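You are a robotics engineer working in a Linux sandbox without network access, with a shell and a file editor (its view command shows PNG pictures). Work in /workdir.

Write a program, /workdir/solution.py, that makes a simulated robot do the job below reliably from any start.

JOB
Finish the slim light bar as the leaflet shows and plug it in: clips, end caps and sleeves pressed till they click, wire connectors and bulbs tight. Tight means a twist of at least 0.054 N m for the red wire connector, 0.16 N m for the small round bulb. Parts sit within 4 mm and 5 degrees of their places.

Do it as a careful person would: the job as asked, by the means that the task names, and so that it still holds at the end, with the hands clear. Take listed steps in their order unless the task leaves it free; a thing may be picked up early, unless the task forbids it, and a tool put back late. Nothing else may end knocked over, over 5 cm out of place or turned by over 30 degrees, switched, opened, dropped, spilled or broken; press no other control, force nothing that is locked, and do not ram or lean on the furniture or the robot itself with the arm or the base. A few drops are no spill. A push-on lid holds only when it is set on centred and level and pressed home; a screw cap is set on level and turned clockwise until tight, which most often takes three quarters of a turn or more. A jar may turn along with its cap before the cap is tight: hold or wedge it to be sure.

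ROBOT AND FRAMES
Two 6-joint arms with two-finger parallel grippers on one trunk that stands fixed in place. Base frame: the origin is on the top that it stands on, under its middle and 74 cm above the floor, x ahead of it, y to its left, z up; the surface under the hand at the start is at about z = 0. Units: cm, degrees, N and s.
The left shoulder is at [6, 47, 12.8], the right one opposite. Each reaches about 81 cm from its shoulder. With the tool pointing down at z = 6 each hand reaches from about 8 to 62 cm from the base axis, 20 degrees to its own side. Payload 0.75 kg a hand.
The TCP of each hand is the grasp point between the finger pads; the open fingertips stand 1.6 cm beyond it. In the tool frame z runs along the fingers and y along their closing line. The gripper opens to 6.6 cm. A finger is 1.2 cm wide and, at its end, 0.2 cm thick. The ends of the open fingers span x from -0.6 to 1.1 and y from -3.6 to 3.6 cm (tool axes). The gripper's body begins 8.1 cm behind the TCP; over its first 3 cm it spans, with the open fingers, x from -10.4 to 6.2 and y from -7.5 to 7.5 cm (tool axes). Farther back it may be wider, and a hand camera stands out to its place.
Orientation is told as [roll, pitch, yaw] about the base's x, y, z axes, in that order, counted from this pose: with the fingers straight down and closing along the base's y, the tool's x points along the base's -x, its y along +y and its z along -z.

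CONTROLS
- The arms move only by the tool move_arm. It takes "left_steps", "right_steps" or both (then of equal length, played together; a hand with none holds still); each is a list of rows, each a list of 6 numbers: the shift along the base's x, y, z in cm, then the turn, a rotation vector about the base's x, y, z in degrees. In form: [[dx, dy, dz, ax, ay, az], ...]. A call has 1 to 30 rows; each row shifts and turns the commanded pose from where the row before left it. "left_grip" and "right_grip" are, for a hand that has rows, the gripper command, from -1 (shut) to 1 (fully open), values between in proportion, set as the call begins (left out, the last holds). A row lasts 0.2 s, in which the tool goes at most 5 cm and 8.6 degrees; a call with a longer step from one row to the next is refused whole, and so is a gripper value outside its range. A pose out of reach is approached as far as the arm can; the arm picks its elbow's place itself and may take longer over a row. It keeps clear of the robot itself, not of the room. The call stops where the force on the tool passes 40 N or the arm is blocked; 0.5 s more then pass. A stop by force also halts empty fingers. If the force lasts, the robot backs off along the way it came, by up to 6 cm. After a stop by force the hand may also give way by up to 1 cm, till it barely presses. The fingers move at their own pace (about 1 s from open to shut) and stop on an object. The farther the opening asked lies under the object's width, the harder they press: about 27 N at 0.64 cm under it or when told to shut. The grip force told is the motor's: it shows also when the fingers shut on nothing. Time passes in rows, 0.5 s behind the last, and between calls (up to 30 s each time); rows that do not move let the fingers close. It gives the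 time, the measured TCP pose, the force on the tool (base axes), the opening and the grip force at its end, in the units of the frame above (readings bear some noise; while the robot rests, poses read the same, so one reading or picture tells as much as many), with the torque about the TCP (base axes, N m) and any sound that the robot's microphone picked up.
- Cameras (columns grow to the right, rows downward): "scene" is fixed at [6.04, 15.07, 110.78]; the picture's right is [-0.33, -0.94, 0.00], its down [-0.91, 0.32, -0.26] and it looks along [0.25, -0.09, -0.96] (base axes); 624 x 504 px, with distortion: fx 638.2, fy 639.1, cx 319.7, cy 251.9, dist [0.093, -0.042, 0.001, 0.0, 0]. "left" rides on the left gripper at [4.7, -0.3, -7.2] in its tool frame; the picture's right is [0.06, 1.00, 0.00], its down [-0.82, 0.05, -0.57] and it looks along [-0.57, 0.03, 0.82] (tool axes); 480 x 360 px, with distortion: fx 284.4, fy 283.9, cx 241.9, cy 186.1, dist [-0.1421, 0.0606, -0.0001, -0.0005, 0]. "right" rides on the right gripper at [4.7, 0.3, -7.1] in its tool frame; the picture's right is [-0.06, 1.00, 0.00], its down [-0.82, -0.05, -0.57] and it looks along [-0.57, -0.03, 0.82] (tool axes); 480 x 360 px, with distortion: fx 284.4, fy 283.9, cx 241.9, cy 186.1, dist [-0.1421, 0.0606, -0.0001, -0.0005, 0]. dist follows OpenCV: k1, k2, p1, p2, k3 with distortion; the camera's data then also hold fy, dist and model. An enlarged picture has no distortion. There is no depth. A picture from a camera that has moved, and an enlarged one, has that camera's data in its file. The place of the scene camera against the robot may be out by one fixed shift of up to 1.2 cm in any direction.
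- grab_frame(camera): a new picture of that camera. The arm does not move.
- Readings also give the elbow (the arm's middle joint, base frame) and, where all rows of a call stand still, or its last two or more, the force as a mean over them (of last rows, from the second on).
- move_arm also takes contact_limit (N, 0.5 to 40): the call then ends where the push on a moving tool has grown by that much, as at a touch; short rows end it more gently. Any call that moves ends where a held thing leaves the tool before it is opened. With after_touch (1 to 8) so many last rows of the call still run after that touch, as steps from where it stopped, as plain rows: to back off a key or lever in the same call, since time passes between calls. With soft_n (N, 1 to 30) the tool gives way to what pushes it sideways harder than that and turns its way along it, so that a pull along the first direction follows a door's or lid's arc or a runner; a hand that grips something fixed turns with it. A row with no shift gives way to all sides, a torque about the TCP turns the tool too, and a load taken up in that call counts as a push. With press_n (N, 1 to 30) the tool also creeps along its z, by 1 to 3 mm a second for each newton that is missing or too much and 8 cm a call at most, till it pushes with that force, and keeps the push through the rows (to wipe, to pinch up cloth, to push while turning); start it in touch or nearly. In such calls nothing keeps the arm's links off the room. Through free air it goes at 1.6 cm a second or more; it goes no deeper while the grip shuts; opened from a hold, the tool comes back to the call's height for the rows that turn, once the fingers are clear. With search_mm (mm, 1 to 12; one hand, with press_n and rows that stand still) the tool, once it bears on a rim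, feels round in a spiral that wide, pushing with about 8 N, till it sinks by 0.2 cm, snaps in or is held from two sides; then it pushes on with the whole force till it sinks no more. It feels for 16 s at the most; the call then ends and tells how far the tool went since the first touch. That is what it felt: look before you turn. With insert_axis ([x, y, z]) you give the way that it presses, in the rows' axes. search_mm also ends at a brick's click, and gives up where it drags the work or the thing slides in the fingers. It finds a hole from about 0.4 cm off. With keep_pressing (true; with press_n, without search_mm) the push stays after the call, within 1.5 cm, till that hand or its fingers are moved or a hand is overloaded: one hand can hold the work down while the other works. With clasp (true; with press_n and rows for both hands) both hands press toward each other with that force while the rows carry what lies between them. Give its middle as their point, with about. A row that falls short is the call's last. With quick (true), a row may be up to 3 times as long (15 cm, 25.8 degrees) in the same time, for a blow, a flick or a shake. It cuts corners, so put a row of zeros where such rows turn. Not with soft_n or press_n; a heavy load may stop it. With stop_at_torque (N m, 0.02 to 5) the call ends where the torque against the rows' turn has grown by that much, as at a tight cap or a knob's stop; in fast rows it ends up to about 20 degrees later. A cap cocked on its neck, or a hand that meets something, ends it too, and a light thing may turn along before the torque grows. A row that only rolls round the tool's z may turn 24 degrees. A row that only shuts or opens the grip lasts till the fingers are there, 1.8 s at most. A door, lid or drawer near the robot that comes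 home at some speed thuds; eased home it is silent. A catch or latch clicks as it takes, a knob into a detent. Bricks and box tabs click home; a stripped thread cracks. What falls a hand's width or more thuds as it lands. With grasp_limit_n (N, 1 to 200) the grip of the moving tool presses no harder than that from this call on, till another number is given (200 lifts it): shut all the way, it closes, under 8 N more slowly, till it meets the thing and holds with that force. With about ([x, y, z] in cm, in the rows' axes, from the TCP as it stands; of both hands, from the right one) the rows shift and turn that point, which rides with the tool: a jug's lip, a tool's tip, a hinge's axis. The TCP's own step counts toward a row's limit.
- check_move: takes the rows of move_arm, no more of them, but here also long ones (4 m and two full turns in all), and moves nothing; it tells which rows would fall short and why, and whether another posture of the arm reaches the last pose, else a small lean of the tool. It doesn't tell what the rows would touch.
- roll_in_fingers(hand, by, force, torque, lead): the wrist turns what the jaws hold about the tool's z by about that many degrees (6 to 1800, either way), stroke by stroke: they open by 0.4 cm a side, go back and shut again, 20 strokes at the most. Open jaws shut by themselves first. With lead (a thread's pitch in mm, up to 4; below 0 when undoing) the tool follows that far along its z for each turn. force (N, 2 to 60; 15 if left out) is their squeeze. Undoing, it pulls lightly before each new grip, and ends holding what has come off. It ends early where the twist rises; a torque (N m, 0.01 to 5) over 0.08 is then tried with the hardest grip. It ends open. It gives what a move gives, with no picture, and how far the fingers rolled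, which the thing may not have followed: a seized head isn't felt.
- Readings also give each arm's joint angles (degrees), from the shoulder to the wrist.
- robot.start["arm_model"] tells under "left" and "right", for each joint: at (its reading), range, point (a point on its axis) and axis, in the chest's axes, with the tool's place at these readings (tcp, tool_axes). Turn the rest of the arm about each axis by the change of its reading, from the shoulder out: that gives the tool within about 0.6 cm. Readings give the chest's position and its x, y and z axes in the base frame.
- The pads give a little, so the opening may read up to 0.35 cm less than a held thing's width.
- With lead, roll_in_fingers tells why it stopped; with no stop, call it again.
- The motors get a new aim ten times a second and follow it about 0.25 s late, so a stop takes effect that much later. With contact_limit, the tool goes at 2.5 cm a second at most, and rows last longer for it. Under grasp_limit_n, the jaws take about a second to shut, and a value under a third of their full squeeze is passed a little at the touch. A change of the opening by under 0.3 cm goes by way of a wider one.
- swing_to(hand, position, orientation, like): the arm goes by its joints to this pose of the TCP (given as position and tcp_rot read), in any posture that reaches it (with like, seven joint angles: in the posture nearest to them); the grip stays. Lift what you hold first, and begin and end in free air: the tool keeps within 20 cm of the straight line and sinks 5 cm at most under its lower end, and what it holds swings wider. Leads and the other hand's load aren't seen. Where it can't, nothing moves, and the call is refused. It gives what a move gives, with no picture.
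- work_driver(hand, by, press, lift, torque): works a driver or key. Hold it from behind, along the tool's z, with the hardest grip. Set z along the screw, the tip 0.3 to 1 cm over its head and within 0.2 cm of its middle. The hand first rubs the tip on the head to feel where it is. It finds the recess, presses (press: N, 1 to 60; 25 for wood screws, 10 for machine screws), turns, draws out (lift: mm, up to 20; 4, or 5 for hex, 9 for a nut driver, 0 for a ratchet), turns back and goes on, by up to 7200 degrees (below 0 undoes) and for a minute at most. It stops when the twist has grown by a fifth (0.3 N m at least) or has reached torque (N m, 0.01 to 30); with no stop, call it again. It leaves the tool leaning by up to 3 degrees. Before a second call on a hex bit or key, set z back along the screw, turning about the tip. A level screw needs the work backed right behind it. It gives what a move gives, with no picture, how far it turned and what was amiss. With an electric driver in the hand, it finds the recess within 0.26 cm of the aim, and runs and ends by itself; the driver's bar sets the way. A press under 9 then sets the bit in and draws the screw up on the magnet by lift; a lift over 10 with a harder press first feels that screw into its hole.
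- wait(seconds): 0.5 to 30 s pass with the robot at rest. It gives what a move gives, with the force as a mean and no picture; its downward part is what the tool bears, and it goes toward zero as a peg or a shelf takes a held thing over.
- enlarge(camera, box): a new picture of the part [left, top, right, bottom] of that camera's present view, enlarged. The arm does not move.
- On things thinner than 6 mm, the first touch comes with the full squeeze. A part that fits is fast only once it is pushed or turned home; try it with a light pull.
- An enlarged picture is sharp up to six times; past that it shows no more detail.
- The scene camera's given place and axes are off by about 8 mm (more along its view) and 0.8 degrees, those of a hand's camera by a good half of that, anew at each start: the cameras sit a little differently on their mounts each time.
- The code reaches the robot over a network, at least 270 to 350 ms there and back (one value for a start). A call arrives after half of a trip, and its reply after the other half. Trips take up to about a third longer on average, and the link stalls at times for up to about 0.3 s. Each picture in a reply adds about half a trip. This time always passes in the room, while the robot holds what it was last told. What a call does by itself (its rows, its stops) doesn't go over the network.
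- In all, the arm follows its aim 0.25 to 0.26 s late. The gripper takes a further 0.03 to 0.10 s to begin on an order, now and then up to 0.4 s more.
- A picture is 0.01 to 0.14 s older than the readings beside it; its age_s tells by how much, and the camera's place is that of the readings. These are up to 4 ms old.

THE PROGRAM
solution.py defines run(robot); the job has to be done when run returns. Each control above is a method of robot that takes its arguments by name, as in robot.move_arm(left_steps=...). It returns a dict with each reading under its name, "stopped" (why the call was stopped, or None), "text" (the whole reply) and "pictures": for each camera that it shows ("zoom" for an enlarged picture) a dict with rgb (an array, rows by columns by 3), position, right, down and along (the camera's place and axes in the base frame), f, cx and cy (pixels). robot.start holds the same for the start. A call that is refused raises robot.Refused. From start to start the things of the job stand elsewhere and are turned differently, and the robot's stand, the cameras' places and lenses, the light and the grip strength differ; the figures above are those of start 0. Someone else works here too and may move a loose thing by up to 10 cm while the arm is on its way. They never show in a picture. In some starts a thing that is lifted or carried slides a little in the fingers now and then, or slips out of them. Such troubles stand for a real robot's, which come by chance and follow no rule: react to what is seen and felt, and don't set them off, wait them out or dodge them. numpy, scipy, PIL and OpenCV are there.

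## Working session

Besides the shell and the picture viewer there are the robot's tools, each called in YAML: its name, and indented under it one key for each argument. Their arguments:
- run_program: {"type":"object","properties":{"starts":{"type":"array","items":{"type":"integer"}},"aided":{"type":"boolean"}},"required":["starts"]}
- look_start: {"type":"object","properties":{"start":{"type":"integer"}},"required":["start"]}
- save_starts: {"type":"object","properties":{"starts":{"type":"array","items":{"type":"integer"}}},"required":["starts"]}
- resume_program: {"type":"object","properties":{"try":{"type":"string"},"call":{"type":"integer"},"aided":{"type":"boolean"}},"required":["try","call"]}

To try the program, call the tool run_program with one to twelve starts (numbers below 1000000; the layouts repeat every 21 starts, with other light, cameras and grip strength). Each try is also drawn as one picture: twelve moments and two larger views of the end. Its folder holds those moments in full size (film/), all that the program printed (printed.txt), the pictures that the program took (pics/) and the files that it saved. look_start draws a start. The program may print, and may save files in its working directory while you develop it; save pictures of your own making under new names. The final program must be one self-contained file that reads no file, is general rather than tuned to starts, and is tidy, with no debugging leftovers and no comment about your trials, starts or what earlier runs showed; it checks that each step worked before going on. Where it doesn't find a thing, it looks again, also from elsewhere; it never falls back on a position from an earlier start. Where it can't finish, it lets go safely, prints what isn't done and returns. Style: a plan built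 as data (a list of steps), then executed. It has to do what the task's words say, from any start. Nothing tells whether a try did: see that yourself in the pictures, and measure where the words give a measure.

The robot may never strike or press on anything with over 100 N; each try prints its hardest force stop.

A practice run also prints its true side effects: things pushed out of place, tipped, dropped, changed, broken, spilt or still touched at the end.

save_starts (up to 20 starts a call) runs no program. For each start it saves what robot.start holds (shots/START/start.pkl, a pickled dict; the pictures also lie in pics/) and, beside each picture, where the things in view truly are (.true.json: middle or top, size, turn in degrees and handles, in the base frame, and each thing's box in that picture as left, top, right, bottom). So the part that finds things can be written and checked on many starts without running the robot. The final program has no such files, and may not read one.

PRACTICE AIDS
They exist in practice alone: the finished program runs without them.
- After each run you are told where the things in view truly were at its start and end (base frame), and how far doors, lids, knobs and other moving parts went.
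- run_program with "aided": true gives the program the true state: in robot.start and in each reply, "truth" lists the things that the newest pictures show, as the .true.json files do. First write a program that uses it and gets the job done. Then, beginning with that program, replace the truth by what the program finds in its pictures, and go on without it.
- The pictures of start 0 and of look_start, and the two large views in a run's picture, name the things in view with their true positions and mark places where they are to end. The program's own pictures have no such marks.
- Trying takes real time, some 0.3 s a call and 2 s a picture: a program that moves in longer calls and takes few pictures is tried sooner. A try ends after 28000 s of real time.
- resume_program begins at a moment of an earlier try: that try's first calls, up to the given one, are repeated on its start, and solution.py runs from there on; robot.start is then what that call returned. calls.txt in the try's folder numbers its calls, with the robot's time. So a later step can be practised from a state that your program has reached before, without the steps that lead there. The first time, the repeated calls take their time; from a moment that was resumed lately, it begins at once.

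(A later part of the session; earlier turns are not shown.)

```bash
cd /workdir/dev; cat 60_table.py 65_grasp.py 68_plan.py
```

```text
# ---------------------------------------------------------------- what stands on the table

@dataclass(eq=False)
class Part:
    kind: Kind
    frame: np.ndarray
    trust: float  # how well its last picture bore it out, from 0 to 1
    state: str = "loose"  # or "held", "fitted", "lost"

    @property
    def middle(self):
        return carry(self.frame, self.kind.middle)

    @property
    def model(self):
        return moved(self.kind.model, self.frame)


def disc(radius):
    return cv2.getStructuringElement(cv2.MORPH_ELLIPSE, (2 * round(radius) + 1,) * 2)


class Relief:
    """The height of things on the table, and the same widened by some margins."""
    CELL, CORNER, SHAPE = 0.2, np.array([-60, -80]), (600, 800)

    def __init__(self, model):
        self.maps = {0: np.zeros(self.SHAPE, np.float32)}
        bodies = [carry(frame, solid.corners) for solid, frame in model if isinstance(solid, Solid)]
        for corners in sorted(bodies, key=lambda corners: corners[:, 2].max()):
            cells = ((corners[:, 1::-1] - self.CORNER[::-1]) / self.CELL).round().astype(np.int32)
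            cv2.fillConvexPoly(self.maps[0], cv2.convexHull(cells), float(corners[:, 2].max()))

    def height(self, points, margin=0):
        if margin not in self.maps:
            self.maps[margin] = cv2.dilate(self.maps[0], disc(margin / self.CELL))
        cells = np.clip(((points[..., :2] - self.CORNER) / self.CELL).round().astype(int), 0, np.subtract(self.SHAPE, 1))
        return self.maps[margin][cells[..., 0], cells[..., 1]]

    def headroom(self, points, margin=0):
        return float((points[..., 2] - self.height(points, margin)).min())


class Table:
    """All that is known to stand on the table, in the bar's frame."""
    CELL = 0.4

    def __init__(self, base, shoulders):
        self.base = base  # the robot's base
        feet = [Round(x, y, z, radius, weight=0) for x, y, _ in shoulders for z, radius in (((0, 2.5), 11.5), ((0, 16), 8.5))]
        self.robot = placed(feet + [Round(0, 0, (0, 8), 6, weight=0), Round(0, 0, (0, 90), 3, weight=0)], base)
        self.fixtures = []  # a model of the leaflet and of heaps
        self.parts = []
        self.floors = Relief(placed([BOARD[0], FRAME[0]]))
        xs, ys = np.arange(-4, 76, self.CELL), np.arange(-62, 62, self.CELL)
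        self.grid = np.dstack(np.meshgrid(xs, ys, indexing="ij")) + base[:2, 3]
        self.ground = self.floors.height(self.grid)
        self.clutter = np.zeros(self.ground.shape, bool)

    def of(self, kind, state):
        return [part for part in self.parts if part.kind is kind and part.state == state]

    def missing(self, kind):
        return kind.count - sum(part.kind is kind for part in self.parts)

    def things(self, without=()):
        """A model of everything but the bar and its board."""
        parts = [part for part in self.parts if part.state != "held" and part not in without]
        return self.robot + self.fixtures + [item for part in parts for item in part.model]

    def model(self, without=()):
        return placed(BOARD + FRAME + CHANNEL) + self.things(without)

    def find_leaflet(self, pictures):
        sights = [(picture, picture.camera) for picture in pictures]
        fits = [fit_model(sights, LEAFLET, pose((19, y, 0)), np.diag([1.2, 2.5, 0.01, 0.01, 0.3, 2]), count=1)
                for y in range(-16, 17, 8)]
        self.fixtures += placed(LEAFLET_ROOM, max(fits, key=lambda fit: fit.quality).frame)

    def vote(self, pictures, colour, level, others=()):
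        """For each cell of the table, how far the pictures agree on this colour at this height over it."""
        total, weight = 0, 0.25
        for picture in pictures:
            free = ~picture.covered(others, inverse(picture.camera), 1)
            found, seen = from_above(picture, np.dstack([picture.colour(colour), free]), self.grid, self.ground + level)
            near = seen * found[..., 1] * 15 / np.linalg.norm(self.grid - picture.camera[:2, 3], axis=2).clip(15)
            total, weight = total + near * found[..., 0], weight + near
        return np.float32(total / weight)

    def find_clutter(self, pictures):
        """Big patches that are not bare table: a cloth, the floor beyond the edge."""
        covered = np.uint8((self.vote(pictures, "bare", 0) < 0.2) & (self.ground == 0))
        self.clutter = cv2.dilate(cv2.erode(covered, disc(4.5 / self.CELL)), disc(5.5 / self.CELL)) > 0
        cloth = np.uint8(self.clutter & (self.vote(pictures, "yellow", 4) > 0.4))
        count, patches = cv2.connectedComponents(cv2.morphologyEx(cloth, cv2.MORPH_CLOSE, disc(1 / self.CELL)))
        for cells in (self.grid[patches == patch] for patch in range(1, count)):
            if len(cells) * self.CELL ** 2 > 50:
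                rim = cells[ConvexHull(cells).vertices]
                self.fixtures += placed([Solid([(x, y, z) for x, y in rim for z in (0, 7)], 0)])

    def likely_spots(self, kind, pictures, others, count):
        """Where the pictures agree on a patch of the part's colour and size, as (x, y, yaw)."""
        share = self.vote(pictures, kind.colour, carry(kind.resting(0, 0, 0), kind.middle)[2], others) * ~self.clutter
        half = np.array({COVER: (2.9, 23.2), BULB: (2.3, 2.3), SLEEVE: (2.9, 2.9), CAP: (1.6, 1.6)}.get(kind, (0.8, 0.8)))
        reach = np.arange(-round((half.max() + 3) / self.CELL), round((half.max() + 3) / self.CELL) + 1) * self.CELL
        around = np.dstack(np.meshgrid(reach, reach, indexing="ij"))
        yaws = np.arange(-90, 90, 3) if kind is COVER else [0]
        scores = []
        for yaw in yaws:
            outside = ((np.abs(around @ turn_z(yaw)[:2, :2]) - half).max(2) if kind is COVER
                       else np.linalg.norm(around, axis=2) - half[0])
            inner = (outside <= 0) & (outside > (-1.1 if kind is SLEEVE else -9))
            rim = (outside > 1) & (outside < 2.5) | (outside < -1.7) & (kind is SLEEVE)
            scores.append(cv2.filter2D(share, -1, inner / inner.sum() - rim / rim.sum(), borderType=cv2.BORDER_CONSTANT))
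        score, yaw = np.max(scores, 0), np.take(yaws, np.argmax(scores, 0))
        spots = []
        while len(spots) < count and score.max() > 0.05:
            best = np.unravel_index(score.argmax(), score.shape)
            spots.append((*self.grid[best], yaw[best]))
            score[np.linalg.norm(self.grid - self.grid[best], axis=2) < half[0] + 1.6] = 0
        return spots

    def leeway(self, kind, frame, shift, spin):
        """A basis for how a part may lie off this resting pose: more if it lies across an edge."""
        points = carry(frame, kind.points)
        foot = points[points[:, 2] < points[:, 2].min() + 1]
        step = self.floors.height(foot, 0.4).max() > self.floors.height(foot).min()
        lying = kind.turns == 0 and frame[2, 2] < 0.7
        tilt = 9 if step else 5 if lying else 0.6
        tilts = (min(tilt, 1.5), tilt) if kind is COVER else (tilt, tilt)
        spread = np.diag([shift, shift, 0.3 if step else 0.07, *tilts, spin if kind.turns or lying else 0.01])
        return adjoint(inverse(frame) @ pose(carry(frame, kind.middle))) @ spread

    def judge(self, kind, pictures, others, guess, shift=0.4, spin=8):
        """Fits a part near the guess. Gives it with how far it is to be believed."""
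        place = carry(guess, kind.middle)
        others = [(solid, frame) for solid, frame in others
                  if length(carry(frame, solid.centre) - place) < (solid.radius or 0) + kind.radius + 12]
        fit = fit_model([(picture, picture.camera) for picture in pictures], kind.model, guess,
                        self.leeway(kind, guess, shift, spin), others, count=1)
        inside, spill, area = 0, 0, 5
        for picture in pictures:
            in_camera, eye = inverse(picture.camera), picture.camera[:3, 3]
            around = round(1.5 * picture.focus[0] / length(eye - place))
            own, near, far = (picture.covered(kind.model, in_camera @ fit.frame, margin) & (picture.clear() > 0)
                              for margin in (0, 2, around))
            nearer = [item for item in others if hidden([item], carry(fit.frame, kind.points), eye, -0.1).any()]
            own, far = own & ~picture.covered(nearer, in_camera, 1), far & ~picture.covered(others, in_camera, 1)
            colour = picture.colour(kind.colour)
            inside, spill, area = inside + colour[own].sum(), spill + colour[far & ~near].sum(), area + own.sum()
        match = min(inside / area / (0.3 if kind is SLEEVE else 0.6), 1) ** 0.5 * (1 - min(0.7 * spill / area, 0.5))
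        within_cover = sum(solid.holds(carry(inverse(frame) @ fit.frame, kind.points), 0.1).mean()
                           for solid, frame in others if solid is COVER.solids[0])
        trust = fit.quality * match * fit.support / (fit.support + 3) - 0.003 * fit.strain ** 2 - 3 * within_cover
        return Part(kind, fit.frame, trust)

    def identify(self, kind, pictures, others, spot):
        """The best fit of a part near this spot, over all its ways to lie."""
        place = np.array([*spot[:2], float(self.floors.height(np.array(spot[:2])))])
        pictures = sorted((p for p in pictures if p.sees(place + kind.middle, others) or kind is COVER),
                          key=lambda p: length(p.camera[:3, 3] - place))[:6 if kind is COVER else 3]
        parts = []
        for rest, rotation in enumerate(kind.rests):
            upright = turn(rotation)[2, 2] ** 2 > 0.9
            yaws = [spot[2]] if kind is COVER else [0] if upright and not kind.turns else range(0, 180 if upright else 360, 20)
            guesses = [slide(pictures, kind, kind.resting(*place, yaw, rest)) for yaw in yaws]
            for rank, (_, guess) in enumerate(sorted(guesses, key=lambda item: -item[0])):
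                if rank < (2 if upright else 3) or 0.3 < max(part.trust for part in parts) < 0.55:
                    parts.append(self.judge(kind, pictures, others, guess, spin=2 if kind is COVER else 8))
                    parts[-1].trust -= 0.02 if rest else 0
        self.last_all = parts
        best = max(parts, key=lambda part: part.trust)
        best.trust = best.trust if len(pictures) > 1 else min(best.trust, 0.45)  # one picture may mislead
        return best

    def find(self, kind, pictures):
        """Adds the parts of this kind that are not known yet, as far as the pictures show them."""
        wanted = self.missing(kind)
        others, found = self.model()[1:], []
        for spot in self.likely_spots(kind, pictures, others, wanted + 4):
            if sum(part.trust > 0.55 for part in found) < wanted:
                part = self.identify(kind, pictures, others, spot)
                if all(length(part.middle - other.middle) > min(kind.radius, 3) for other in found):
                    found.append(part)
        found.sort(key=lambda part: -part.trust)
        self.last = found
        self.parts += [part for part in found[:wanted] if part.trust > 0.4]


def slide(pictures, kind, guess):
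    """Slides a part over the table to where its outline best meets the edges: the score and that pose."""
    steps = np.linspace(-1, 1, 11) * np.clip(0.6 * kind.radius, 0.8, 2.5)
    shifts = np.array(list(product(steps, steps)))
    score = np.zeros(len(shifts))
    for picture in pictures:
        in_camera = inverse(picture.camera) @ guess
        outline = Outline(picture, kind.model, in_camera, spacing=3)
        if len(outline.points):
            pixels, normals, rates = outline.linearised(in_camera, np.r_[guess[:2, :3].T, np.zeros((3, 2))])
            blur = int(np.clip(0.7 * np.abs(rates).max() * (steps[1] - steps[0]), 1, 5))
            found = sampled(picture.directions(blur), pixels + np.einsum("nik,hk->hni", rates, shifts))
            doubled = np.c_[normals[:, 0] ** 2 - normals[:, 1] ** 2, 2 * normals.prod(1)]
            score += np.einsum("hnk,nk,n->h", found, doubled, outline.weights) / (outline.weights.sum() + 10)
    return score.max(), shifted(guess, (*shifts[score.argmax()], 0))


# ---------------------------------------------------------------- choosing grasps and ways

def backed(tool, distance):
    return tool @ pose((0, 0, -distance))


def within_reach(arm, tool, bend=30):
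    """The pose, drawn toward the shoulder as far as the arm needs to reach it with its elbow bent."""
    inward = unit((carry(arm.calibration.base(), arm.linkage.shoulder) - tool[:3, 3]) * (1, 1, 0))
    for _ in range(60):
        if arm.joints(tool)[2] > bend:
            break
        tool = shifted(tool, 0.5 * inward)
    return tool


@dataclass(eq=False)
class Grasp:
    frame: np.ndarray  # the tool's pose in the part's frame
    width: float
    cost: float = 0

    @property
    def opening(self):
        return round(min(self.width + 1.2, Arm.OPEN), 1)


@lru_cache
def grasps(kind):
    """All ways to hold a part, the best first: leaning about the closing line, and less deep near the table."""
    found = []
    for rank, (way, touch, width, depth) in enumerate(kind.grips):
        for lean, back in product(range(-150, 151, 5), np.linspace(0, 1.35 - depth, 4)):
            frame = pose(touch, turn(way) @ turn_y(lean) @ DOWN) @ pose((-PAD_X, 0, -depth - back))
            found.append(Grasp(frame, width, 0.5 * rank + abs(lean) / 8 + 3 * back))
    return sorted(found, key=lambda grasp: grasp.cost)


def spins(kind, frame):
    """The poses of a part that look like this one."""
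    return [frame @ pose(rotation=turn_z(yaw)) for yaw in range(0, 360, 360 // (kind.turns or 24))]


def effort(arm, relief, tool, gap, rise):
    """How awkward a pose is for the hand, which must also be able to rise from it; inf if it won't do."""
    tilt, roll = angle_between(tool[:3, 2], -Z), abs(math.degrees(math.asin(tool[2, 1])))
    if tilt > 65 or roll > 30:
        return math.inf
    cost = (tilt / 40) ** 2 + (roll / 10) ** 2
    for weight, height in ((0.3, rise), (1, 0)):
        q = arm.joints(shifted(tool, height * Z))
        if not arm.linkage.allows(q, 3):
            return math.inf
        cost += weight * ((max(55 - q[2], 0) / 12) ** 2 + abs(q[5]) / 300 + max(q[2] - 150, 0) / 10)
    room = arm.linkage.clearance(q)
    if room < 0.3:
        return math.inf
    cost += 4 * max(2 - room, 0) + 8 * sum(length(step_to(tool, bad) / (3, 3, 3, 25, 25, 25)) < 1 for bad in arm.shunned)
    points = carry(tool, hand_points(gap))
    cost += 6 * (relief.headroom(carry(tool, SIGHT), 0.3) < 0)
    for margin, penalty in ((1.2, 0), (0.6, 0.5), (0.3, 2), (0, 8)):
        if relief.headroom(points, margin) > 0.1:
            return cost + penalty
    return math.inf


class Stop:
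    """Poses that will all do for a part, with room for the hand to rise from them."""

    def __init__(self, relief, frames, rise=3):
        self.relief, self.frames, self.rise = relief, frames, rise
        self.known = {}

    def easiest(self, arm, grasp):
        """The pose that the hand holds most easily: (effort, pose)."""
        if (arm, grasp) not in self.known:
            efforts = [effort(arm, self.relief, frame @ grasp.frame, grasp.opening, self.rise) for frame in self.frames]
            self.known[arm, grasp] = min(efforts), self.frames[np.argmin(efforts)]
        return self.known[arm, grasp]


@dataclass
class Carry:
    """One arm takes a part from one pose to another, and the carry after it takes it on from there."""
    cost: float  # of the whole way on
    arm: Arm = None
    grasp: Grasp = None
    start: np.ndarray = None
    end: np.ndarray = None
    after: "Carry" = None


def best_carry(arms, kind, start, onward, limit=60):
    """The cheapest way from a stop by one of the others, each given with the carry that leads on from it."""
    best = Carry(limit)
    for grasp, arm, (stop, after) in product(grasps(kind), arms, onward):
        cost = grasp.cost + (after.cost + 4 if after else 0)
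        if cost < best.cost:
            taking, first = start.easiest(arm, grasp)
            if cost + taking < best.cost:
                giving, last = stop.easiest(arm, grasp)
                if cost + taking + giving < best.cost:
                    best = Carry(cost + taking + giving, arm, grasp, first, last, after)
    return best


def eased(start, end, linkage):
    """Joint readings from one posture to another, gathering and losing speed gently."""
    distance = length(linkage.tool(end)[:3, 3] - linkage.tool(start)[:3, 3])
    count = int(max(np.abs(end - start).max() / 5.2, distance / 3)) + 2
    return [start + (end - start) * (0.5 - 0.5 * math.cos(math.pi * k / count)) for k in range(1, count + 1)]


def way_to(arm, relief, goal):
    """Joint readings that take the hand to the goal, rising as far as the things between need."""
    start, points, best = arm.tool, arm.points(), (-math.inf, None)
    low = min(start[2, 3], goal[2, 3])
    for height in [-math.inf, *np.arange(low + 2, low + 24, 2)]:
        a, b = (end if height <= end[2, 3] else within_reach(arm, shifted(end, (height - end[2, 3]) * Z))
                for end in (start, goal))
        middle = eased(arm.joints(a), arm.joints(b), arm.linkage)
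        ends = [arm.line(a, 2.5) if a is not start else [], arm.line(goal, 2.5, b) if b is not goal else []]
        room = min([relief.headroom(carry(arm.calibration.tool(q), points), 2) - 1.5 for q in middle]
                   + [arm.linkage.clearance(q) - 0.2 for q in middle]
                   + [relief.headroom(carry(arm.calibration.tool(q), points), 0.3) + 0.5 for q in ends[0][1:] + ends[1]])
        best = max(best, (room, ends[0] + middle + ends[1]), key=lambda item: item[0])
        if room > 0:
            break
    return best[1]


# ---------------------------------------------------------------- the plan

@dataclass(frozen=True)
class Thread:
    pitch: float
    run: float  # degrees that it takes, about, to screw it down
    squeeze: float  # the grip for turning; it slips before the thread can come to harm
    torque: float  # N m that count as tight


@dataclass(frozen=True)
class Step:
    kind: Kind
    place: tuple  # where the part's foot is once it has been pushed home
    entry: float  # how far over that place it first meets the bar
    pushes: tuple  # the forces that are tried in turn whenever it does not go on
    clicks: bool = False
    thread: Thread = None


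FIRM, LIGHT = (0, 4, 9, 14, 18, 24), (0, 0, 3, 6)
PLAN = [*(Step(CLIP, (0, y, PLATE_TOP), 0.45, FIRM, clicks=True) for y in SEATS),
        *(Step(CONNECTOR, (0, y, 3.4), 0.85, LIGHT, thread=Thread(0.2, 735, 20, 0.054)) for y in WIRES),
        *(Step(CAP, (0, y, PLATE_TOP), 1.0, FIRM, clicks=True) for y in ENDS),
        Step(COVER, (0, 0, PLINTH_TOP), SOCKET_TOP - PLINTH_TOP, LIGHT),
        *(Step(SLEEVE, (0, y, 5.7), 2.2, FIRM, clicks=True) for y in SOCKETS),
        *(Step(BULB, (0, y, 6.2), 1.7, LIGHT, thread=Thread(0.36, 715, 16, 0.16)) for y in SOCKETS[::-1]),
        Step(PLUG, tuple(OUTLET - 1.6 * Z), 1.6, FIRM, clicks=True)]
```

```bash
cd /workdir/dev; sed -n 1,240p 70_job.py
```

```text
# ---------------------------------------------------------------- looking and getting about

BAR = placed(BOARD + FRAME + CHANNEL)
VIEWS = [(44, 32, 34, 60), (40, 32, 30, 30), (40, 24, 34, 0), (36, 20, 34, -135), (36, 20, 30, -165), (32, 24, 34, -180)]
PARK = (20, 45, 24, 0)


def view_pose(arm, x, y, z, yaw):
    """A pose with the fingers down, in the robot's base; mirrored for the right arm."""
    return pose((x, arm.sign * y, z), turn_z(arm.sign * yaw) @ DOWN)


class Observer:
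    """Keeps track of the bar, the hands and the parts."""

    def __init__(self, robot):
        self.arms = [Arm(robot, side) for side in ("left", "right")]
        self.table = None
        self.random = np.random.default_rng(0)

    def swing(self, arm, view):
        arm.follow(eased(arm.q, arm.linkage.joints(view_pose(arm, *view)), arm.linkage))

    def survey(self):
        """Looks over the table with both hands, finds the bar and learns where each hand truly is."""
        sets = {}
        self.swing(self.arms[0], PARK)
        for arm in self.arms[::-1]:
            sets[arm] = []
            for view in VIEWS:
                self.swing(arm, view)
                sets[arm].append(arm.look())
            if arm is self.arms[1]:
                self.swing(arm, PARK)
        pictures = [picture for own in sets.values() for picture in own]
        base = inverse(rough_bar(pictures))
        for arm, own in sets.items():
            self.calibrate(arm, own, base)
        self.table = Table(self.arms[0].calibration.base(), [arm.linkage.shoulder for arm in self.arms])
        self.table.find_leaflet(pictures)
        self.table.find_clutter(pictures)
        for kind in KINDS:
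            self.table.find(kind, pictures)
        LOG("survey", PARTS(self))
        for kind in KINDS:
            self.seek(kind)

    def calibrate(self, arm, pictures, base):
        known = arm.calibration = Calibration(arm.linkage, arm.told_mount, base)
        known.learn(None, fit_model([(picture, known.mount()) for picture in pictures], finger_outline(arm.gap),
                                    np.eye(4), known.doubt(None)))
        for picture in pictures:
            picture.screens = moved(fingers(arm.gap), inverse(known.mount()))
        for picture in sorted(pictures, key=lambda p: -Outline(p, BAR, inverse(known.camera(p.q))).weights.sum()):
            fit = fit_model([(picture, known.camera(picture.q))], BAR, np.eye(4), known.doubt(picture.q))
            LOG("   bar %.2f/%.0f/%.1f" % (fit.quality, fit.support, fit.strain))
            if fit.quality > 0.5 and fit.support > 40 and (fit.strain < 2.5 or len(known.records) < 3):
                known.learn(picture.q, fit)
        if len(known.records) < 3:
            raise Trouble("the bar was not found")
        for picture in pictures:
            picture.camera = known.camera(picture.q)
        arm.tints = surface_tints(pictures)
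        for picture in pictures:
            picture.tints = arm.tints

    def observe(self, arm):
        """A picture. What it shows of the bar goes into the calibration and sets the camera's pose."""
        picture = arm.look()
        known, things, sights = arm.calibration, self.table.things(), [(picture, picture.camera)]
        fit = fit_model(sights, BAR, np.eye(4), known.doubt(arm.q, (0.08, 0.2)), things, count=0)
        if fit.quality < 0.6:
            wide = fit_model(sights, BAR, np.eye(4), known.doubt(arm.q, (0.3, 0.5)), things, count=2)
            LOG("   bar narrow %.2f wide %.2f" % (fit.quality, wide.quality))
            fit = wide if wide.quality > fit.quality + 0.1 else fit
        LOG("   bar %.2f/%.0f/%.1f" % (fit.quality, fit.support, fit.strain),
            step_to(inverse(fit.frame) @ arm.tool, arm.tool))
        SHOW("bar", picture, BAR, inverse(picture.camera) @ fit.frame, things)
        if fit.quality > 0.45 and fit.support > 40:
            known.anchor(arm.q, fit)
            picture.camera = known.camera(arm.q)
        return picture

    def park(self, arm):
        parked = arm.calibration.base() @ view_pose(arm, *PARK)
        if length(arm.tool[:3, 3] - parked[:3, 3]) > 8:
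            arm.follow(way_to(arm, Relief(self.table.model()), parked))

    def travel(self, arm, goal, gap=None):
        for other in self.arms:
            other.calibration.local = np.eye(4)
            if other is not arm:
                self.park(other)
        arm.follow(way_to(arm, Relief(self.table.model()), goal), gap=gap)

    def sight(self, arm, part):
        """Finds a loose part anew in a close picture."""
        picture = self.observe(arm)
        seen = self.table.judge(part.kind, [picture], self.table.model([part])[1:], part.frame)
        LOG("   sight %.2f" % seen.trust, step_to(seen.frame, part.frame), TRUTH(self, part, seen.frame))
        SHOW("sight", picture, part.kind.model, inverse(picture.camera) @ seen.frame)
        if seen.trust < 0.3:
            part.state = "lost"
            raise Trouble(f"the {part.kind.name} is not where it was")
        part.frame, part.trust = seen.frame, seen.trust

    def feel(self, arm):
        """Measures how the held part lies in the fingers, where it may have slid or turned."""
        picture, kind, mount = self.observe(arm), arm.part.kind, arm.calibration.mount()
        picture.screens = moved(fingers(arm.gap), inverse(mount))
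        around = moved(self.table.model(), inverse(arm.tool))

        def fitted(guess, spread, count):
            return fit_model([(picture, mount)], kind.model, guess, adjoint(inverse(guess)) @ np.diag(spread),
                             around, count=count)
        slight = (0.12, 0.04, 0.12, 1, 2, 1)
        fit = fitted(arm.hold, slight, 2 if arm.clearness == 1 else 0)
        if fit.quality < arm.clearness - 0.07:
            wide = fitted(arm.hold, (0.5, 0.05, 0.5, 2, 10, 2), 3)
            LOG("   feel narrow %.2f wide %.2f" % (fit.quality, wide.quality), step_to(wide.frame, arm.hold))
            if wide.quality > fit.quality + 0.1 and wide.support > 0.9 * fit.support:
                fit = fitted(wide.frame, slight, 0)
        LOG("   feel %.2f/%.0f/%.1f" % (fit.quality, fit.support, fit.strain), step_to(fit.frame, arm.hold),
            TRUTH(self, arm.part, arm.tool @ fit.frame))
        SHOW("feel", picture, kind.model, inverse(mount) @ fit.frame, moved(around, inverse(fit.frame)))
        if fit.extent > 15:  # else it is hidden, and taken to lie as before
            if fit.quality < 0.3:
                raise Trouble(f"the {kind.name} is not seen in the fingers")
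            arm.hold, arm.clearness = fit.frame, fit.quality

    def look_around(self, place):
        """Pictures of a place from a few sides."""
        relief, pictures = Relief(self.table.model()), []
        views = [(arm, pose(place, turn_z(yaw) @ turn_y(lean) @ DOWN) @ pose((3.6, 0, -18)))
                 for arm in self.arms for yaw in range(0, 360, 30) for lean in (-30, -15, 0, 15, 30)]
        costs = [effort(arm, relief, shifted(tool, -3 * Z), Arm.OPEN, 4) for arm, tool in views]
        arm = views[np.argmin(costs)][0]
        for index in np.argsort(costs):
            eye = (views[index][1] @ arm.calibration.mount())[:3, 3]
            if (views[index][0] is arm and costs[index] < 20 and len(pictures) < 3
                    and all(length(eye - picture.camera[:3, 3]) > 8 for picture in pictures)):
                self.travel(arm, views[index][1], Arm.OPEN)
                pictures.append(self.observe(arm))
        return pictures

    def look_over(self):
        """New pictures of the whole table, each time from other places."""
        pictures = []
        for arm, view in product(self.arms, VIEWS):
            view = view + self.random.uniform((-10, -4, -6, -4), (0, 12, -2, 12))
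            self.travel(arm, arm.calibration.base() @ view_pose(arm, *view), Arm.OPEN)
            pictures.append(self.observe(arm))
        return pictures

    def seek(self, kind):
        """Looks for the missing or doubtful parts of a kind: around where they last were, then everywhere."""
        table = self.table
        lost = table.of(kind, "lost") + [part for part in table.of(kind, "loose") if part.trust < 0.48]
        table.parts = [part for part in table.parts if part not in lost]
        for part in lost:
            pictures = self.look_around(part.middle * (1, 1, 0))
            seen = table.judge(kind, pictures, table.model()[1:], part.frame)
            LOG("seek there", seen.middle, seen.trust)
            if seen.trust > 0.55:
                table.parts.append(seen)
            else:
                table.find(kind, pictures)
                LOG("seek near", [(p.middle, round(p.trust, 2)) for p in table.last])
        if table.missing(kind):
            table.find(kind, self.look_over())
            LOG("seek all", [(p.middle, round(p.trust, 2)) for p in table.last])


# ---------------------------------------------------------------- handling the parts

class Worker(Observer):
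    def stations(self, relief):
        """Clear, level spots between the arms, the best first."""
        table = self.table
        spots = carry(table.base, list(product(np.arange(11, 32, 1.5), np.arange(-12, 13, 1.5), [0])))
        spots[:, 2] = table.floors.height(spots)
        level = np.all([table.floors.height(spots + 2.2 * turn_z(a)[:, 0]) == spots[:, 2] for a in range(0, 360, 45)], 0)
        room = sum(relief.height(spots, margin) <= spots[:, 2] + 1 for margin in (3, 4, 5, 6.5, 8))
        cost = np.linalg.norm(spots - carry(table.base, (21, 0, 0)), axis=1) / 5 - room
        return [spots[i] for i in np.argsort(cost) if level[i] and room[i]]

    def route(self, part, step):
        """The first carry toward a part's place. Where that pays, the part is put down on the way: turned, or stood up."""
        kind, relief = part.kind, Relief(self.table.model([part]))
        start = Stop(relief, spins(kind, part.frame))
        onward = [(Stop(relief, spins(kind, pose(step.place)), step.entry + 1), None)]
        best = best_carry(self.arms, kind, start, onward)
        spots = self.stations(relief)[:1] if kind not in (COVER, PLUG) else []
        upright = [kind.resting(*spot, yaw) for spot in spots for yaw in range(0, 180, 30 if kind.turns else 180)]
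        if kind is PLUG:  # its cord keeps it beside the outlet
            spots = [(-11, y, BOARD_TOP) for y in (-26, -21)]
        rest = np.argmax([abs(turn(rest)[2] @ part.frame[2, :3]) for rest in kind.rests])
        as_it_lies = [kind.resting(*spot, yaw, rest) for spot in spots for yaw in range(0, 360, 30)]
        near = [frame for frame in as_it_lies if angle_between(frame[:3, 2], part.frame[:3, 2]) < 65]
        for frames, enough in ((upright, 8), (near, 25), (as_it_lies, 55)):
            if best.cost > enough:
                stops = [Stop(relief, spins(kind, frame)) for frame in frames]
                carries = [best_carry(self.arms, kind, stop, onward, best.cost) for stop in stops]
                onward += [(stop, after) for stop, after in zip(stops, carries) if after.arm]
                best = best_carry(self.arms, kind, start, onward)
        return best

    def pick(self, arm, part, grasp, slack=0.45):
        """Lifts a loose part, which may turn out narrower than the grasp by the slack."""
        arm.shunned.append(part.frame @ grasp.frame)  # till this has worked
        self.travel(arm, within_reach(arm, backed(part.frame @ grasp.frame, 8)), Arm.OPEN)
        self.sight(arm, part)
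        top = carry(part.frame, part.kind.points)[:, 2].max()
        tool = part.frame @ grasp.frame
        above = (top + 0.9 - carry(tool, FINGER[:4])[:, 2].min()) / -tool[2, 2]
        arm.follow(arm.line(backed(tool, above)))
        self.sight(arm, part)
        tool = part.frame @ grasp.frame
        part.state = "lost"  # till the fingers have it
        arm.follow(arm.line(backed(tool, above - 0.5), 0.2), gap=grasp.opening)
        arm.follow(arm.line(tool, 0.5))
        arm.grip(0, grasp_limit_n=200)
        LOG("   gripped", arm.gap, arm.reply[arm.side + "_grasp_force"], step_to(arm.tool, tool))
        if not -slack < arm.gap - grasp.width < 0.25:
            raise Trouble(f"the fingers missed the {part.kind.name}")
        hold = inverse(arm.tool) @ part.frame
        arm.part, arm.hold, arm.clearness = part, shifted(hold, -carry(hold, part.kind.middle)[1] * Y), 1
        part.state, arm.taken = "held", arm.tool
        arm.follow(arm.line(shifted(arm.tool, 3 * Z)))

    def draw_out(self, part):
        """Takes a part that no proper grasp reaches as if it were round, and leaves it on a clear spot."""
        relief, points = Relief(self.table.model([part])), carry(part.frame, part.kind.points) - part.middle
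        width = min(2 * np.linalg.norm(points[:, :2], axis=1).max(), 5.8)
        lump = replace(part.kind, turns=0, grips=[(UPRIGHT, 0.3 * Z, width, 0.9)])
        ends = [(Stop(relief, spins(lump, pose(spot - points[:, 2].min() * Z))), None) for spot in self.stations(relief)[:1]]
        plan = best_carry(self.arms, lump, Stop(relief, spins(lump, pose(part.middle))), ends)
        LOG("draw out", ROUTE(plan))
```

```bash
cd /workdir/dev; sed -n 240,470p 70_job.py; cat devrun.py full.py res.py; cat t49.py; cat t48.py
```

```text
        LOG("draw out", ROUTE(plan))
        if not plan.arm or part.kind in (COVER, PLUG):
            raise Trouble(f"no way was found to bring the {part.kind.name} to its place")
        arm, end = plan.arm, plan.end @ plan.grasp.frame
        self.pick(arm, part, Grasp(inverse(part.frame) @ plan.start @ plan.grasp.frame, width), width - 0.8)
        self.travel(arm, shifted(end, 2.5 * Z))
        self.observe(arm)
        arm.follow(arm.line(shifted(end, 0.1 * Z), 0.5))
        self.release(arm, "lost")

    def poise(self, arm, goals, height):
        """Brings the held part to stand so high over the easiest of these poses, and gives that pose."""
        cost, goal = Stop(Relief(self.table.model()), goals, height + 0.5).easiest(arm, Grasp(inverse(arm.hold), arm.gap))
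        LOG("poise", round(cost, 1), six_of(goal))
        if cost == math.inf:
            raise Trouble(f"the {arm.part.kind.name} lies badly in the fingers")
        self.travel(arm, shifted(goal, (height + 2) * Z) @ inverse(arm.hold))
        for extra in (0.8, 0):
            self.feel(arm)
            arm.follow(arm.line(shifted(goal, (height + extra) * Z) @ inverse(arm.hold), 0.5))
        self.feel(arm)
        return goal

    def release(self, arm, state):
        part = arm.part
        part.frame, part.state, arm.part = arm.held, state, None
        self.let_go(arm)

    def let_go(self, arm):
        arm.grip(min(arm.gap + 1.2, Arm.OPEN))
        arm.follow(arm.line(backed(arm.tool, 4)))

    def put_down(self, arm, goals):
        part, goal = arm.part, self.poise(arm, goals, 0.5)
        arm.push(shifted(goal, -0.1 * Z) @ inverse(arm.hold), 1)
        LOG("   put down", step_to(arm.held, goal), TRUTH(self, part, arm.held))
        self.release(arm, "loose")
        part.frame[2, 3] = goal[2, 3]

    def fetch(self, step):
        """Picks up the part that is most easily brought to the step's place, and gives the arm that holds it."""
        kind = step.kind
        for _ in range(4):
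            self.seek(kind)
            routes = {part: self.route(part, step) for part in self.table.of(kind, "loose")}
            if not routes:
                raise Trouble(f"no {kind.name} was found")
            part = min(routes, key=lambda part: (length((part.middle - step.place)[:2]) > kind.radius + 1, routes[part].cost))
            first = routes[part]
            LOG("route", kind.name, part.middle, ROUTE(first))
            if not first.arm:
                self.draw_out(part)
                continue
            part.frame = first.start
            self.pick(first.arm, part, first.grasp)
            self.feel(first.arm)
            first.arm.shunned.pop()
            if not first.after:
                return first.arm
            self.put_down(first.arm, spins(kind, first.end))
        raise Trouble(f"the {kind.name} could not be brought to its place")

    def press_home(self, arm, step, goal):
        """Sinks the part bit by bit and pushes harder only when it stalls. Tells whether it got home."""
        level, arm.sounds = 0, []
        for _ in range(20):
            before = arm.held[2, 3] - goal[2, 3]
            stride = np.clip(before, 0.15, 0.9 if before > 2.5 else 0.55)
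            arm.push(shifted(goal, (before - stride) * Z) @ inverse(arm.hold), step.pushes[level])
            LOG("push", step.pushes[level], step_to(arm.held, goal), arm.force, arm.clicked)
            if step.clicks and arm.clicked:
                return True
            if False in arm.sounds and not step.clicks:
                raise Trouble(f"the {step.kind.name} has pushed a latch open")
            self.feel(arm)
            miss = step_to(arm.held, goal)
            LOG("felt", miss)
            if length(miss[:2]) > 0.7 or length(miss[3:5]) > 8:
                return False
            if miss[2] < 0.05 * step.pushes[level] and not step.clicks:
                return True
            if before - miss[2] < 0.15 or miss[2] < 0.15:
                level += 1
                on_rim = miss[2] > max(step.entry - 0.25, 0.35)
                if level == len(step.pushes) or on_rim and step.pushes[level] > 9:
                    return False
        return False

    def confirm(self, arm, goal):
        """Pushes on past the click and opens the fingers; again and harder if the latch lets go at that."""
        for force in (9, 14, 18):
            arm.grip(0)
            arm.push(shifted(goal, -0.15 * Z) @ inverse(arm.hold), force)
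            LOG("confirm", force, step_to(arm.held, goal), arm.gap, arm.sounds, TRUTH(self, arm.part, arm.held))
            arm.grip(min(arm.gap + 1.2, Arm.OPEN))
            if arm.clicked:
                return
        raise Trouble(f"the {arm.part.kind.name} does not stay latched")

    def press_on(self, part):
        """Presses a fitted part with the shut fingertips. Tells whether it clicked."""
        tips = Grasp(pose(part.kind.points[:, 2].max() * Z, DOWN) @ pose((-PAD_X, 0, -FINGER[0, 2])), 0)
        stop = Stop(Relief(self.table.model([part])), [turned(part.frame, yaw * Z) for yaw in range(0, 360, 30)])
        arm = min(self.arms, key=lambda arm: stop.easiest(arm, tips)[0])
        tool = stop.easiest(arm, tips)[1] @ tips.frame
        self.travel(arm, backed(tool, 3), 0)
        for height in (1.2, 0.4):
            self.observe(arm)
            arm.follow(arm.line(backed(tool, height), 0.5))
        arm.sounds = []
        arm.push(backed(tool, -0.1), 9)
        LOG("press on", step_to(arm.tool, tool), arm.sounds)
        self.let_go(arm)
        return arm.clicked

    def insert(self, arm, step):
        for _ in range(3):
            goal = self.poise(arm, spins(step.kind, pose(step.place)), step.entry + 0.3)
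            LOG("poised", step_to(arm.held, goal), arm.q)
            if self.press_home(arm, step, goal):
                part = arm.part
                if step.clicks:
                    self.confirm(arm, goal)
                self.release(arm, "fitted")
                part.frame = goal
                return part
            arm.follow(arm.line(shifted(goal, (step.entry + 1.5) * Z) @ inverse(arm.hold), 0.5))
            self.feel(arm)
        raise Trouble(f"the {step.kind.name} did not go home")

    def gauge(self, arm, part, step):
        """How far a threaded part has sunk below its place. If it is not seen there, it is lost."""
        picture, start = self.observe(arm), pose(step.place)
        fit = fit_model([(picture, picture.camera)], part.kind.model, shifted(start, -step.thread.pitch * Z),
                        np.diag([0.03, 0.03, 0.4, 0.5, 0.5, 0.01]), self.table.model([part]), count=1)
        LOG("   gauge %.2f/%.0f/%.1f" % (fit.quality, fit.support, fit.strain), step_to(fit.frame, start), TRUTH(self, part, fit.frame))
        SHOW("gauge", picture, part.kind.model, inverse(picture.camera) @ fit.frame)
        if fit.quality < 0.3:
            part.state = "lost"
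            raise Trouble(f"the {part.kind.name} is not at its place")
        return start[2, 3] - fit.frame[2, 3]

    def tighten(self, part, step, fresh):
        """Screws a part down: a fresh one in long strokes, then in nudges till it bears the twist asked for."""
        thread, (_, touch, width, depth) = step.thread, step.kind.grips[0]
        opening = min(width + 1, Arm.OPEN)

        def grasp_pose(arm, angle):
            tool = pose(step.place + touch + (depth - thread.pitch * np.clip(angle / 360, 0, 2)) * Z, DOWN)
            return turned(tool, Z * (arm.joints(tool)[5] + Arm.STROKE))
        arm = min(self.arms, key=lambda arm: max(65 - arm.joints(grasp_pose(arm, 0))[2], 0)
                  + length(arm.tool[:3, 3] - step.place) / 20)
        self.travel(arm, backed(grasp_pose(arm, 0), 4.5), opening)
        sunk = self.gauge(arm, part, step)
        angle, run = (0, thread.run) if fresh else (360 * sunk / thread.pitch, 0)
        arm.follow(arm.line(backed(grasp_pose(arm, angle), 2.8), 0.5))
        self.observe(arm)
        twists = [0, 0]
        for stroke in range(7):
            if stroke:
                arm.grip(opening)
                arm.roll(grasp_pose(arm, angle), -Arm.STROKE, quick=True)
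            arm.follow(arm.line(grasp_pose(arm, angle), 0.5))
            arm.grip(0, grasp_limit_n=thread.squeeze)
            LOG("grip", arm.gap, arm.reply[arm.side + "_grasp_force"], step_to(arm.tool, grasp_pose(arm, angle))[:3], TRUTH(self, part, part.frame))
            firm = arm.gap
            if abs(firm - width) > 0.4:
                break
            while arm.q[5] < Arm.STROKE - 12 and arm.gap > firm - 0.17:
                by = min(max(run - angle, 12), Arm.STROKE - arm.q[5])
                angle += by
                arm.roll(grasp_pose(arm, angle), arm.q[5] + by, 7 if angle < 360 else 3)
                twists.append(arm.twist() - Arm.FRICTION if angle > run - 1 else 0)
                LOG("   twist", round(angle), round(arm.twist(), 3), arm.gap, step_to(arm.tool, grasp_pose(arm, angle))[:3], TRUTH(self, part, part.frame))
                if np.mean(twists[-3:]) > thread.torque and angle > run + 20:
                    self.let_go(arm)
                    if self.gauge(arm, part, step) < thread.pitch:
                        raise Trouble(f"the {step.kind.name} jammed before it was down")
                    part.frame = pose(np.subtract(step.place, 2 * thread.pitch * Z))
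                    return
        raise Trouble(f"the {step.kind.name} did not get tight")

    def put_back(self, arm):
        """Lays the held part down where it was taken, also if it cannot be made out in the fingers."""
        try:
            self.put_down(arm, [arm.part.frame])
        except Trouble:
            if arm.gap > 0.5:
                self.travel(arm, shifted(arm.taken, 3 * Z))
                arm.follow(arm.line(shifted(arm.taken, 0.4 * Z), 0.5))
                self.release(arm, "lost")

    def recover(self):
        """Frees the hands after a mishap."""
        for arm in self.arms:
            with suppress(Trouble):
                if arm.part:
                    arm.grip(0)
                    if arm.gap > 0.5:
                        self.put_back(arm)
            with suppress(Trouble):
                if arm.part:
                    self.release(arm, "lost")
                elif arm.tool[2, 3] < 16:
                    self.let_go(arm)

    def perform(self, step):
        part = None
        for arm in self.arms:
            arm.shunned, arm.sounds = [], []
        for tries_left in range(5, -1, -1):
            try:
                if step.kind is COVER and any(False in arm.sounds for arm in self.arms):
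                    for cap in self.table.of(CAP, "fitted"):
                        self.press_on(cap)
                    for arm in self.arms:
                        arm.sounds = []
                fresh = not part or part.state != "fitted"
                if fresh:
                    part = self.insert(self.fetch(step), step)
                if step.thread:
                    self.tighten(part, step, fresh)
                return
            except Trouble as trouble:
                LOG("TROUBLE", trouble)
                self.recover()
                if not tries_left:
                    raise


# ---- development harness
import pickle, time, os, copy, io, sys
np.set_printoptions(precision=2, suppress=True, linewidth=200)
DEV={}
def LOG(*a):
    r=DEV.get('robot')
    if not r: return print(*a)
    if 'f' not in DEV: DEV['f']=open('log.txt','w')
    print('%d %.0fs'%(r.n,r.t),*a,file=DEV['f'],flush=True)
def TRUTH(w,part,frame):
    r=DEV.get('robot')
    if not r or not r.truth: return ''
    if 'origin' not in DEV:
        p=[t for t in r.start['truth'] if 'plug' in t['name']]
        if not p: return ''
        DEV['origin']=np.array(p[0]['centre'][:2]+[0])+(12.2,31.4,0)
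    tt=[t for t in r.truth if part.kind.name in t['name'] and 'centre' in t]
    if not tt: return 'no truth'
    c=carry(frame,(0,0,part.kind.points[:,2].max()/2))+DEV['origin']
    t=min(tt,key=lambda t:length(c-t['centre']))
    return 'true-est %s yaw %.1f/%.1f tilt %.1f/%.1f'%(t['centre']-c,t.get('yaw',0),heading(frame[:,0]),t.get('tilt',0),angle_between(frame[:3,2],Z))
class Logged:
    def __init__(s, robot):
        s._r=robot; s.start=robot.start; s.Refused=robot.Refused; s.n=0; s.t=0; s.truth=robot.start.get('truth'); DEV['robot']=s
    def __getattr__(s, name):
        f=getattr(s._r,name)
        def call(**kw):
            if time.time()>DEV.get('limit',1e18): raise TimeoutError()
            r=f(**kw); s.n+=1; s.t=r.get('t',s.t)
            if 'truth' in r: s.truth=r['truth']
            if 'calls' not in DEV: DEV['calls']=open('calls.pkl','wb'); pickle.dump(('start',{},{k:v for k,v in s.start.items() if k not in('pictures','text')}),DEV['calls'])
            pickle.dump((name,kw,{k:v for k,v in r.items() if k not in('pictures','text')}),DEV['calls']); DEV['calls'].flush()
            odd={k:v for k,v in r.items() if not k.startswith(('left','right','chest')) and k not in('t','text','pictures','truth','taken') and v is not None}
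            odd={k:v for k,v in odd.items() if not k.startswith(('stops so','stopped in'))}
            if odd: LOG('      >>',name,odd)
            return r
        return call
SHARED={k.name:k for k in KINDS}
class P(pickle.Pickler):
    def persistent_id(s,o):
        if isinstance(o,Kind): return o.name
        if isinstance(o,Logged): return 'robot'
        if isinstance(o,type) and o.__name__ in globals() and globals()[o.__name__] is o: return 'class '+o.__name__
class U(pickle.Unpickler):
    def persistent_load(s,i): return DEV.get('robot') if i=='robot' else globals()[i[6:]] if i.startswith('class ') else SHARED[i]
def checkpoint(w,name):
    r=DEV['robot']
    with open('cp_%s.pkl'%name,'wb') as f: P(f).dump((w,r.n,DEV.get('origin')))
    LOG('checkpoint',name,'call',r.n)
def restore(path):
    w,n,o=U(open(path,'rb')).load(); r=DEV.get('robot')
    if o is not None: DEV['origin']=o
    if r:
        r.n=n
        for a in w.arms:
            if a.side+'_position' in r.start: a.take(r.start)
    return w
def PARTS(w):
    return ''.join('\n      %s %s %.2f %s'%(p.kind.name,p.middle,p.trust,TRUTH(w,p,p.frame)) for p in w.table.parts)
def SHOW(tag,pic,model,T,others=()):
    r=DEV.get('robot')
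    if not r: return
    k=2 if tag=='bar' else 3; im=(255*(pic.rgb/255)**0.75).astype(np.uint8); im=cv2.resize(im,None,fx=k,fy=k,interpolation=cv2.INTER_CUBIC)
    o=Outline(pic,model,T,others,spacing=3); px=pic.project(carry(T,o.points))
    for u,v in px: cv2.circle(im,(int(((u+.5)*k-.5)*16),int(((v+.5)*k-.5)*16)),14,(0,255,0),-1,cv2.LINE_AA,4)
    if len(px):
        c=(px.min(0)+px.max(0))/2*k; h=max((px.max(0)-px.min(0)).max()*k/2+50,150); a=np.maximum(c-(h*1.33,h),0).astype(int); b=(c+(h*1.33,h)).astype(int); im=im[a[1]:b[1],a[0]:b[0]]
    os.makedirs('ov',exist_ok=True); cv2.imwrite('ov/%03d_%s.jpg'%(r.n,tag),im[...,::-1],[1,92])
def say(r):
    return ' | '.join(l for l in r['text'].split('\n') if not l.startswith(('left_','right_','chest','t:','left joints','right joints')))
def near(name,y):
    return min([x for x in DEV['robot'].truth if name in x['name'] and 'centre' in x] or [dict(centre=[0,0,0],yaw=0)],key=lambda x:length(np.subtract(x['centre'][:2],(DEV['origin'][0],DEV['origin'][1]+y))))
def ROUTE(c):
    if not c.arm: return 'INF'
    out=[]; tot=c.cost
    while c:
        g=c.grasp.frame; out.append('%s%d%s'%(c.arm.side[0].upper(),angle_between(g[:3,2],-Z)+.5,'' if abs(g[2,0])<.01 else 'u' if g[2,0]>0 else 'd')); c=c.after
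    return '%s(%.0f)'%('+'.join(out),tot)
def run(robot, resume=None):
    robot=Logged(robot); t0=time.time(); done=0
    if RESUME: w=restore('/workdir/runs/%s/cp_%d.pkl'%RESUME[:2]); done=RESUME[1]
    else: w=Worker(robot); w.survey()
    for k,step in list(enumerate(PLAN))[done:RESUME[2] if RESUME else 99]:
        checkpoint(w,str(k)); LOG('STEP',k,step.kind.name,np.array(step.place),'real %.0f'%(time.time()-t0))
        DEV['limit']=time.time()+(1100 if step.kind in (COVER,PLUG) else 800)
        try: w.perform(step)
        except (Trouble,TimeoutError) as e:
            print('not done',k,repr(e)); break
    DEV['limit']=1e18
    for arm in w.arms: w.park(arm)
    LOG('END real %.0f'%(time.time()-t0))
RESUME=None
exec(open('t12.py').read().split("if __name__")[0])
print(len(PLUG.points),PLUG.middle,PLUG.radius)
for s in map(int,sys.argv[1:]):
    P,S,T,W=world(s); W.find_leaflet(S); W.find_clutter(S)
    for k in KINDS[:4]:
        t0=time.time(); W.find(k,S)
    t=[t for t in T if t['kind']=='plug'][0]
    print(s,[('%.2f'%p.trust,carry(p.frame,(0,0,2.5))-t['c'],p.frame[:3,2]) for p in W.last[:2]],'%.0fs'%(time.time()-t0),flush=True)
exec(open('lib.py').read())
def plug(ribs=1,bx=.73,fx=.81,br=.24):
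    return [Pebble(span(0,fx),span(0,1.235),(1.59,1.88),.08),Pebble(span(0,bx),span(0,1.145),(1.6,3.48),br),Pebble(span(0,.53),span(0,.77),(3.2,4.98),.17),
      *(Pebble(span(0,.62),span(0,.87),span(z,.08),.06,ribs) for z in (3.88,4.23,4.58)),*(Pebble(span(0,.31),span(y,.06),(0,1.65),.03) for y in(-.637,.637))]
MODELS=dict(new=plug(),b=plug(1,.75,.85,.28),c=plug(1,.71,.79,.21))
def setmodel(name): PLUG.solids=MODELS[name]; PLUG.__post_init__()
LOG=lambda *a:None
if __name__=='__main__':
  for run in sys.argv[1:]:
    R=Replay(run); log=[l.split() for l in open(f'../runs/{run}/log.txt') if l[0].isdigit()]; first=[int(l[0]) for l in log if l[2:4]==['STEP','15']][0]
    ev=[(int(l[0]),l[2]) for l in log if int(l[0])>first and (l[2] in('sight','gripped') or l[2]=='feel' and l[3]!='narrow')][:int(os.environ.get('N',14))]
    res={}; ims=[]
    for name in MODELS:
        setmodel(name); w=restore(f'../runs/{run}/cp_15.pkl'); part=w.table.of(PLUG,'loose')[0]; o=R.origin()
        for i,kind in ev:
            if kind=='gripped':
                arm.take(R.C[i][2]); hold=inverse(arm.tool)@part.frame; arm.part,arm.hold,arm.clearness=part,shifted(hold,-carry(hold,PLUG.middle)[1]*Y),1; part.state='held'; continue
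            arm=R.goto(w,i)
            try:
                if kind=='sight':
                    if arm.part:
                        t=R.truth('plug')[0]; f=part.frame; up=np.sign(f[2,0]); a=heading(lastf[:3,2]); cands=[PLUG.resting(*(np.array(t['centre'])-o)[:2],BOARD_TOP,t['yaw']+k*90) for k in range(4)]
                        f=min([s for c in cands for s in spins(PLUG,c)],key=lambda s:length(step_to(s,lastf)[3:])); part.frame=shifted(f,(np.array(t['centre'])-o-carry(f,(0,0,2.5)))*(1,1,0)); arm.part=None; part.state='loose'
                    w.sight(arm,part); f=part.frame; q=part.trust
                else: w.feel(arm); f=arm.held; q=arm.clearness
            except Trouble: q=-1
            t=R.truth('plug'); lastf=f
            if t:
                t=t[0]; res.setdefault((i,kind,t['tilt']),[]).append('%.2f %s %5.1f'%(q,np.array2string(t['centre']-o-carry(f,(0,0,2.5)),formatter={'float':lambda x:'%5.2f'%x}),angle_between(f[:3,2],Z)))
            if name=='new' and kind=='feel' and i%3==0 and len(ims)<4:
                p=arm.look(); p.screens=moved(fingers(arm.gap),inverse(arm.calibration.mount())); T=inverse(arm.calibration.mount())@arm.hold
                im=overlay(p,[(PLUG.model,T,(0,255,0))],3); u,v=(p.project(carry(T,PLUG.middle))*3).astype(int); ims.append(np.pad(im,((200,200),(200,200),(0,0)))[v:v+400,u+20:u+380])
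    print(run)
    for k,v in res.items(): print(k,' | '.join(v))
    sheet(ims,4,f'/workdir/pics/p_{run}.png')
```

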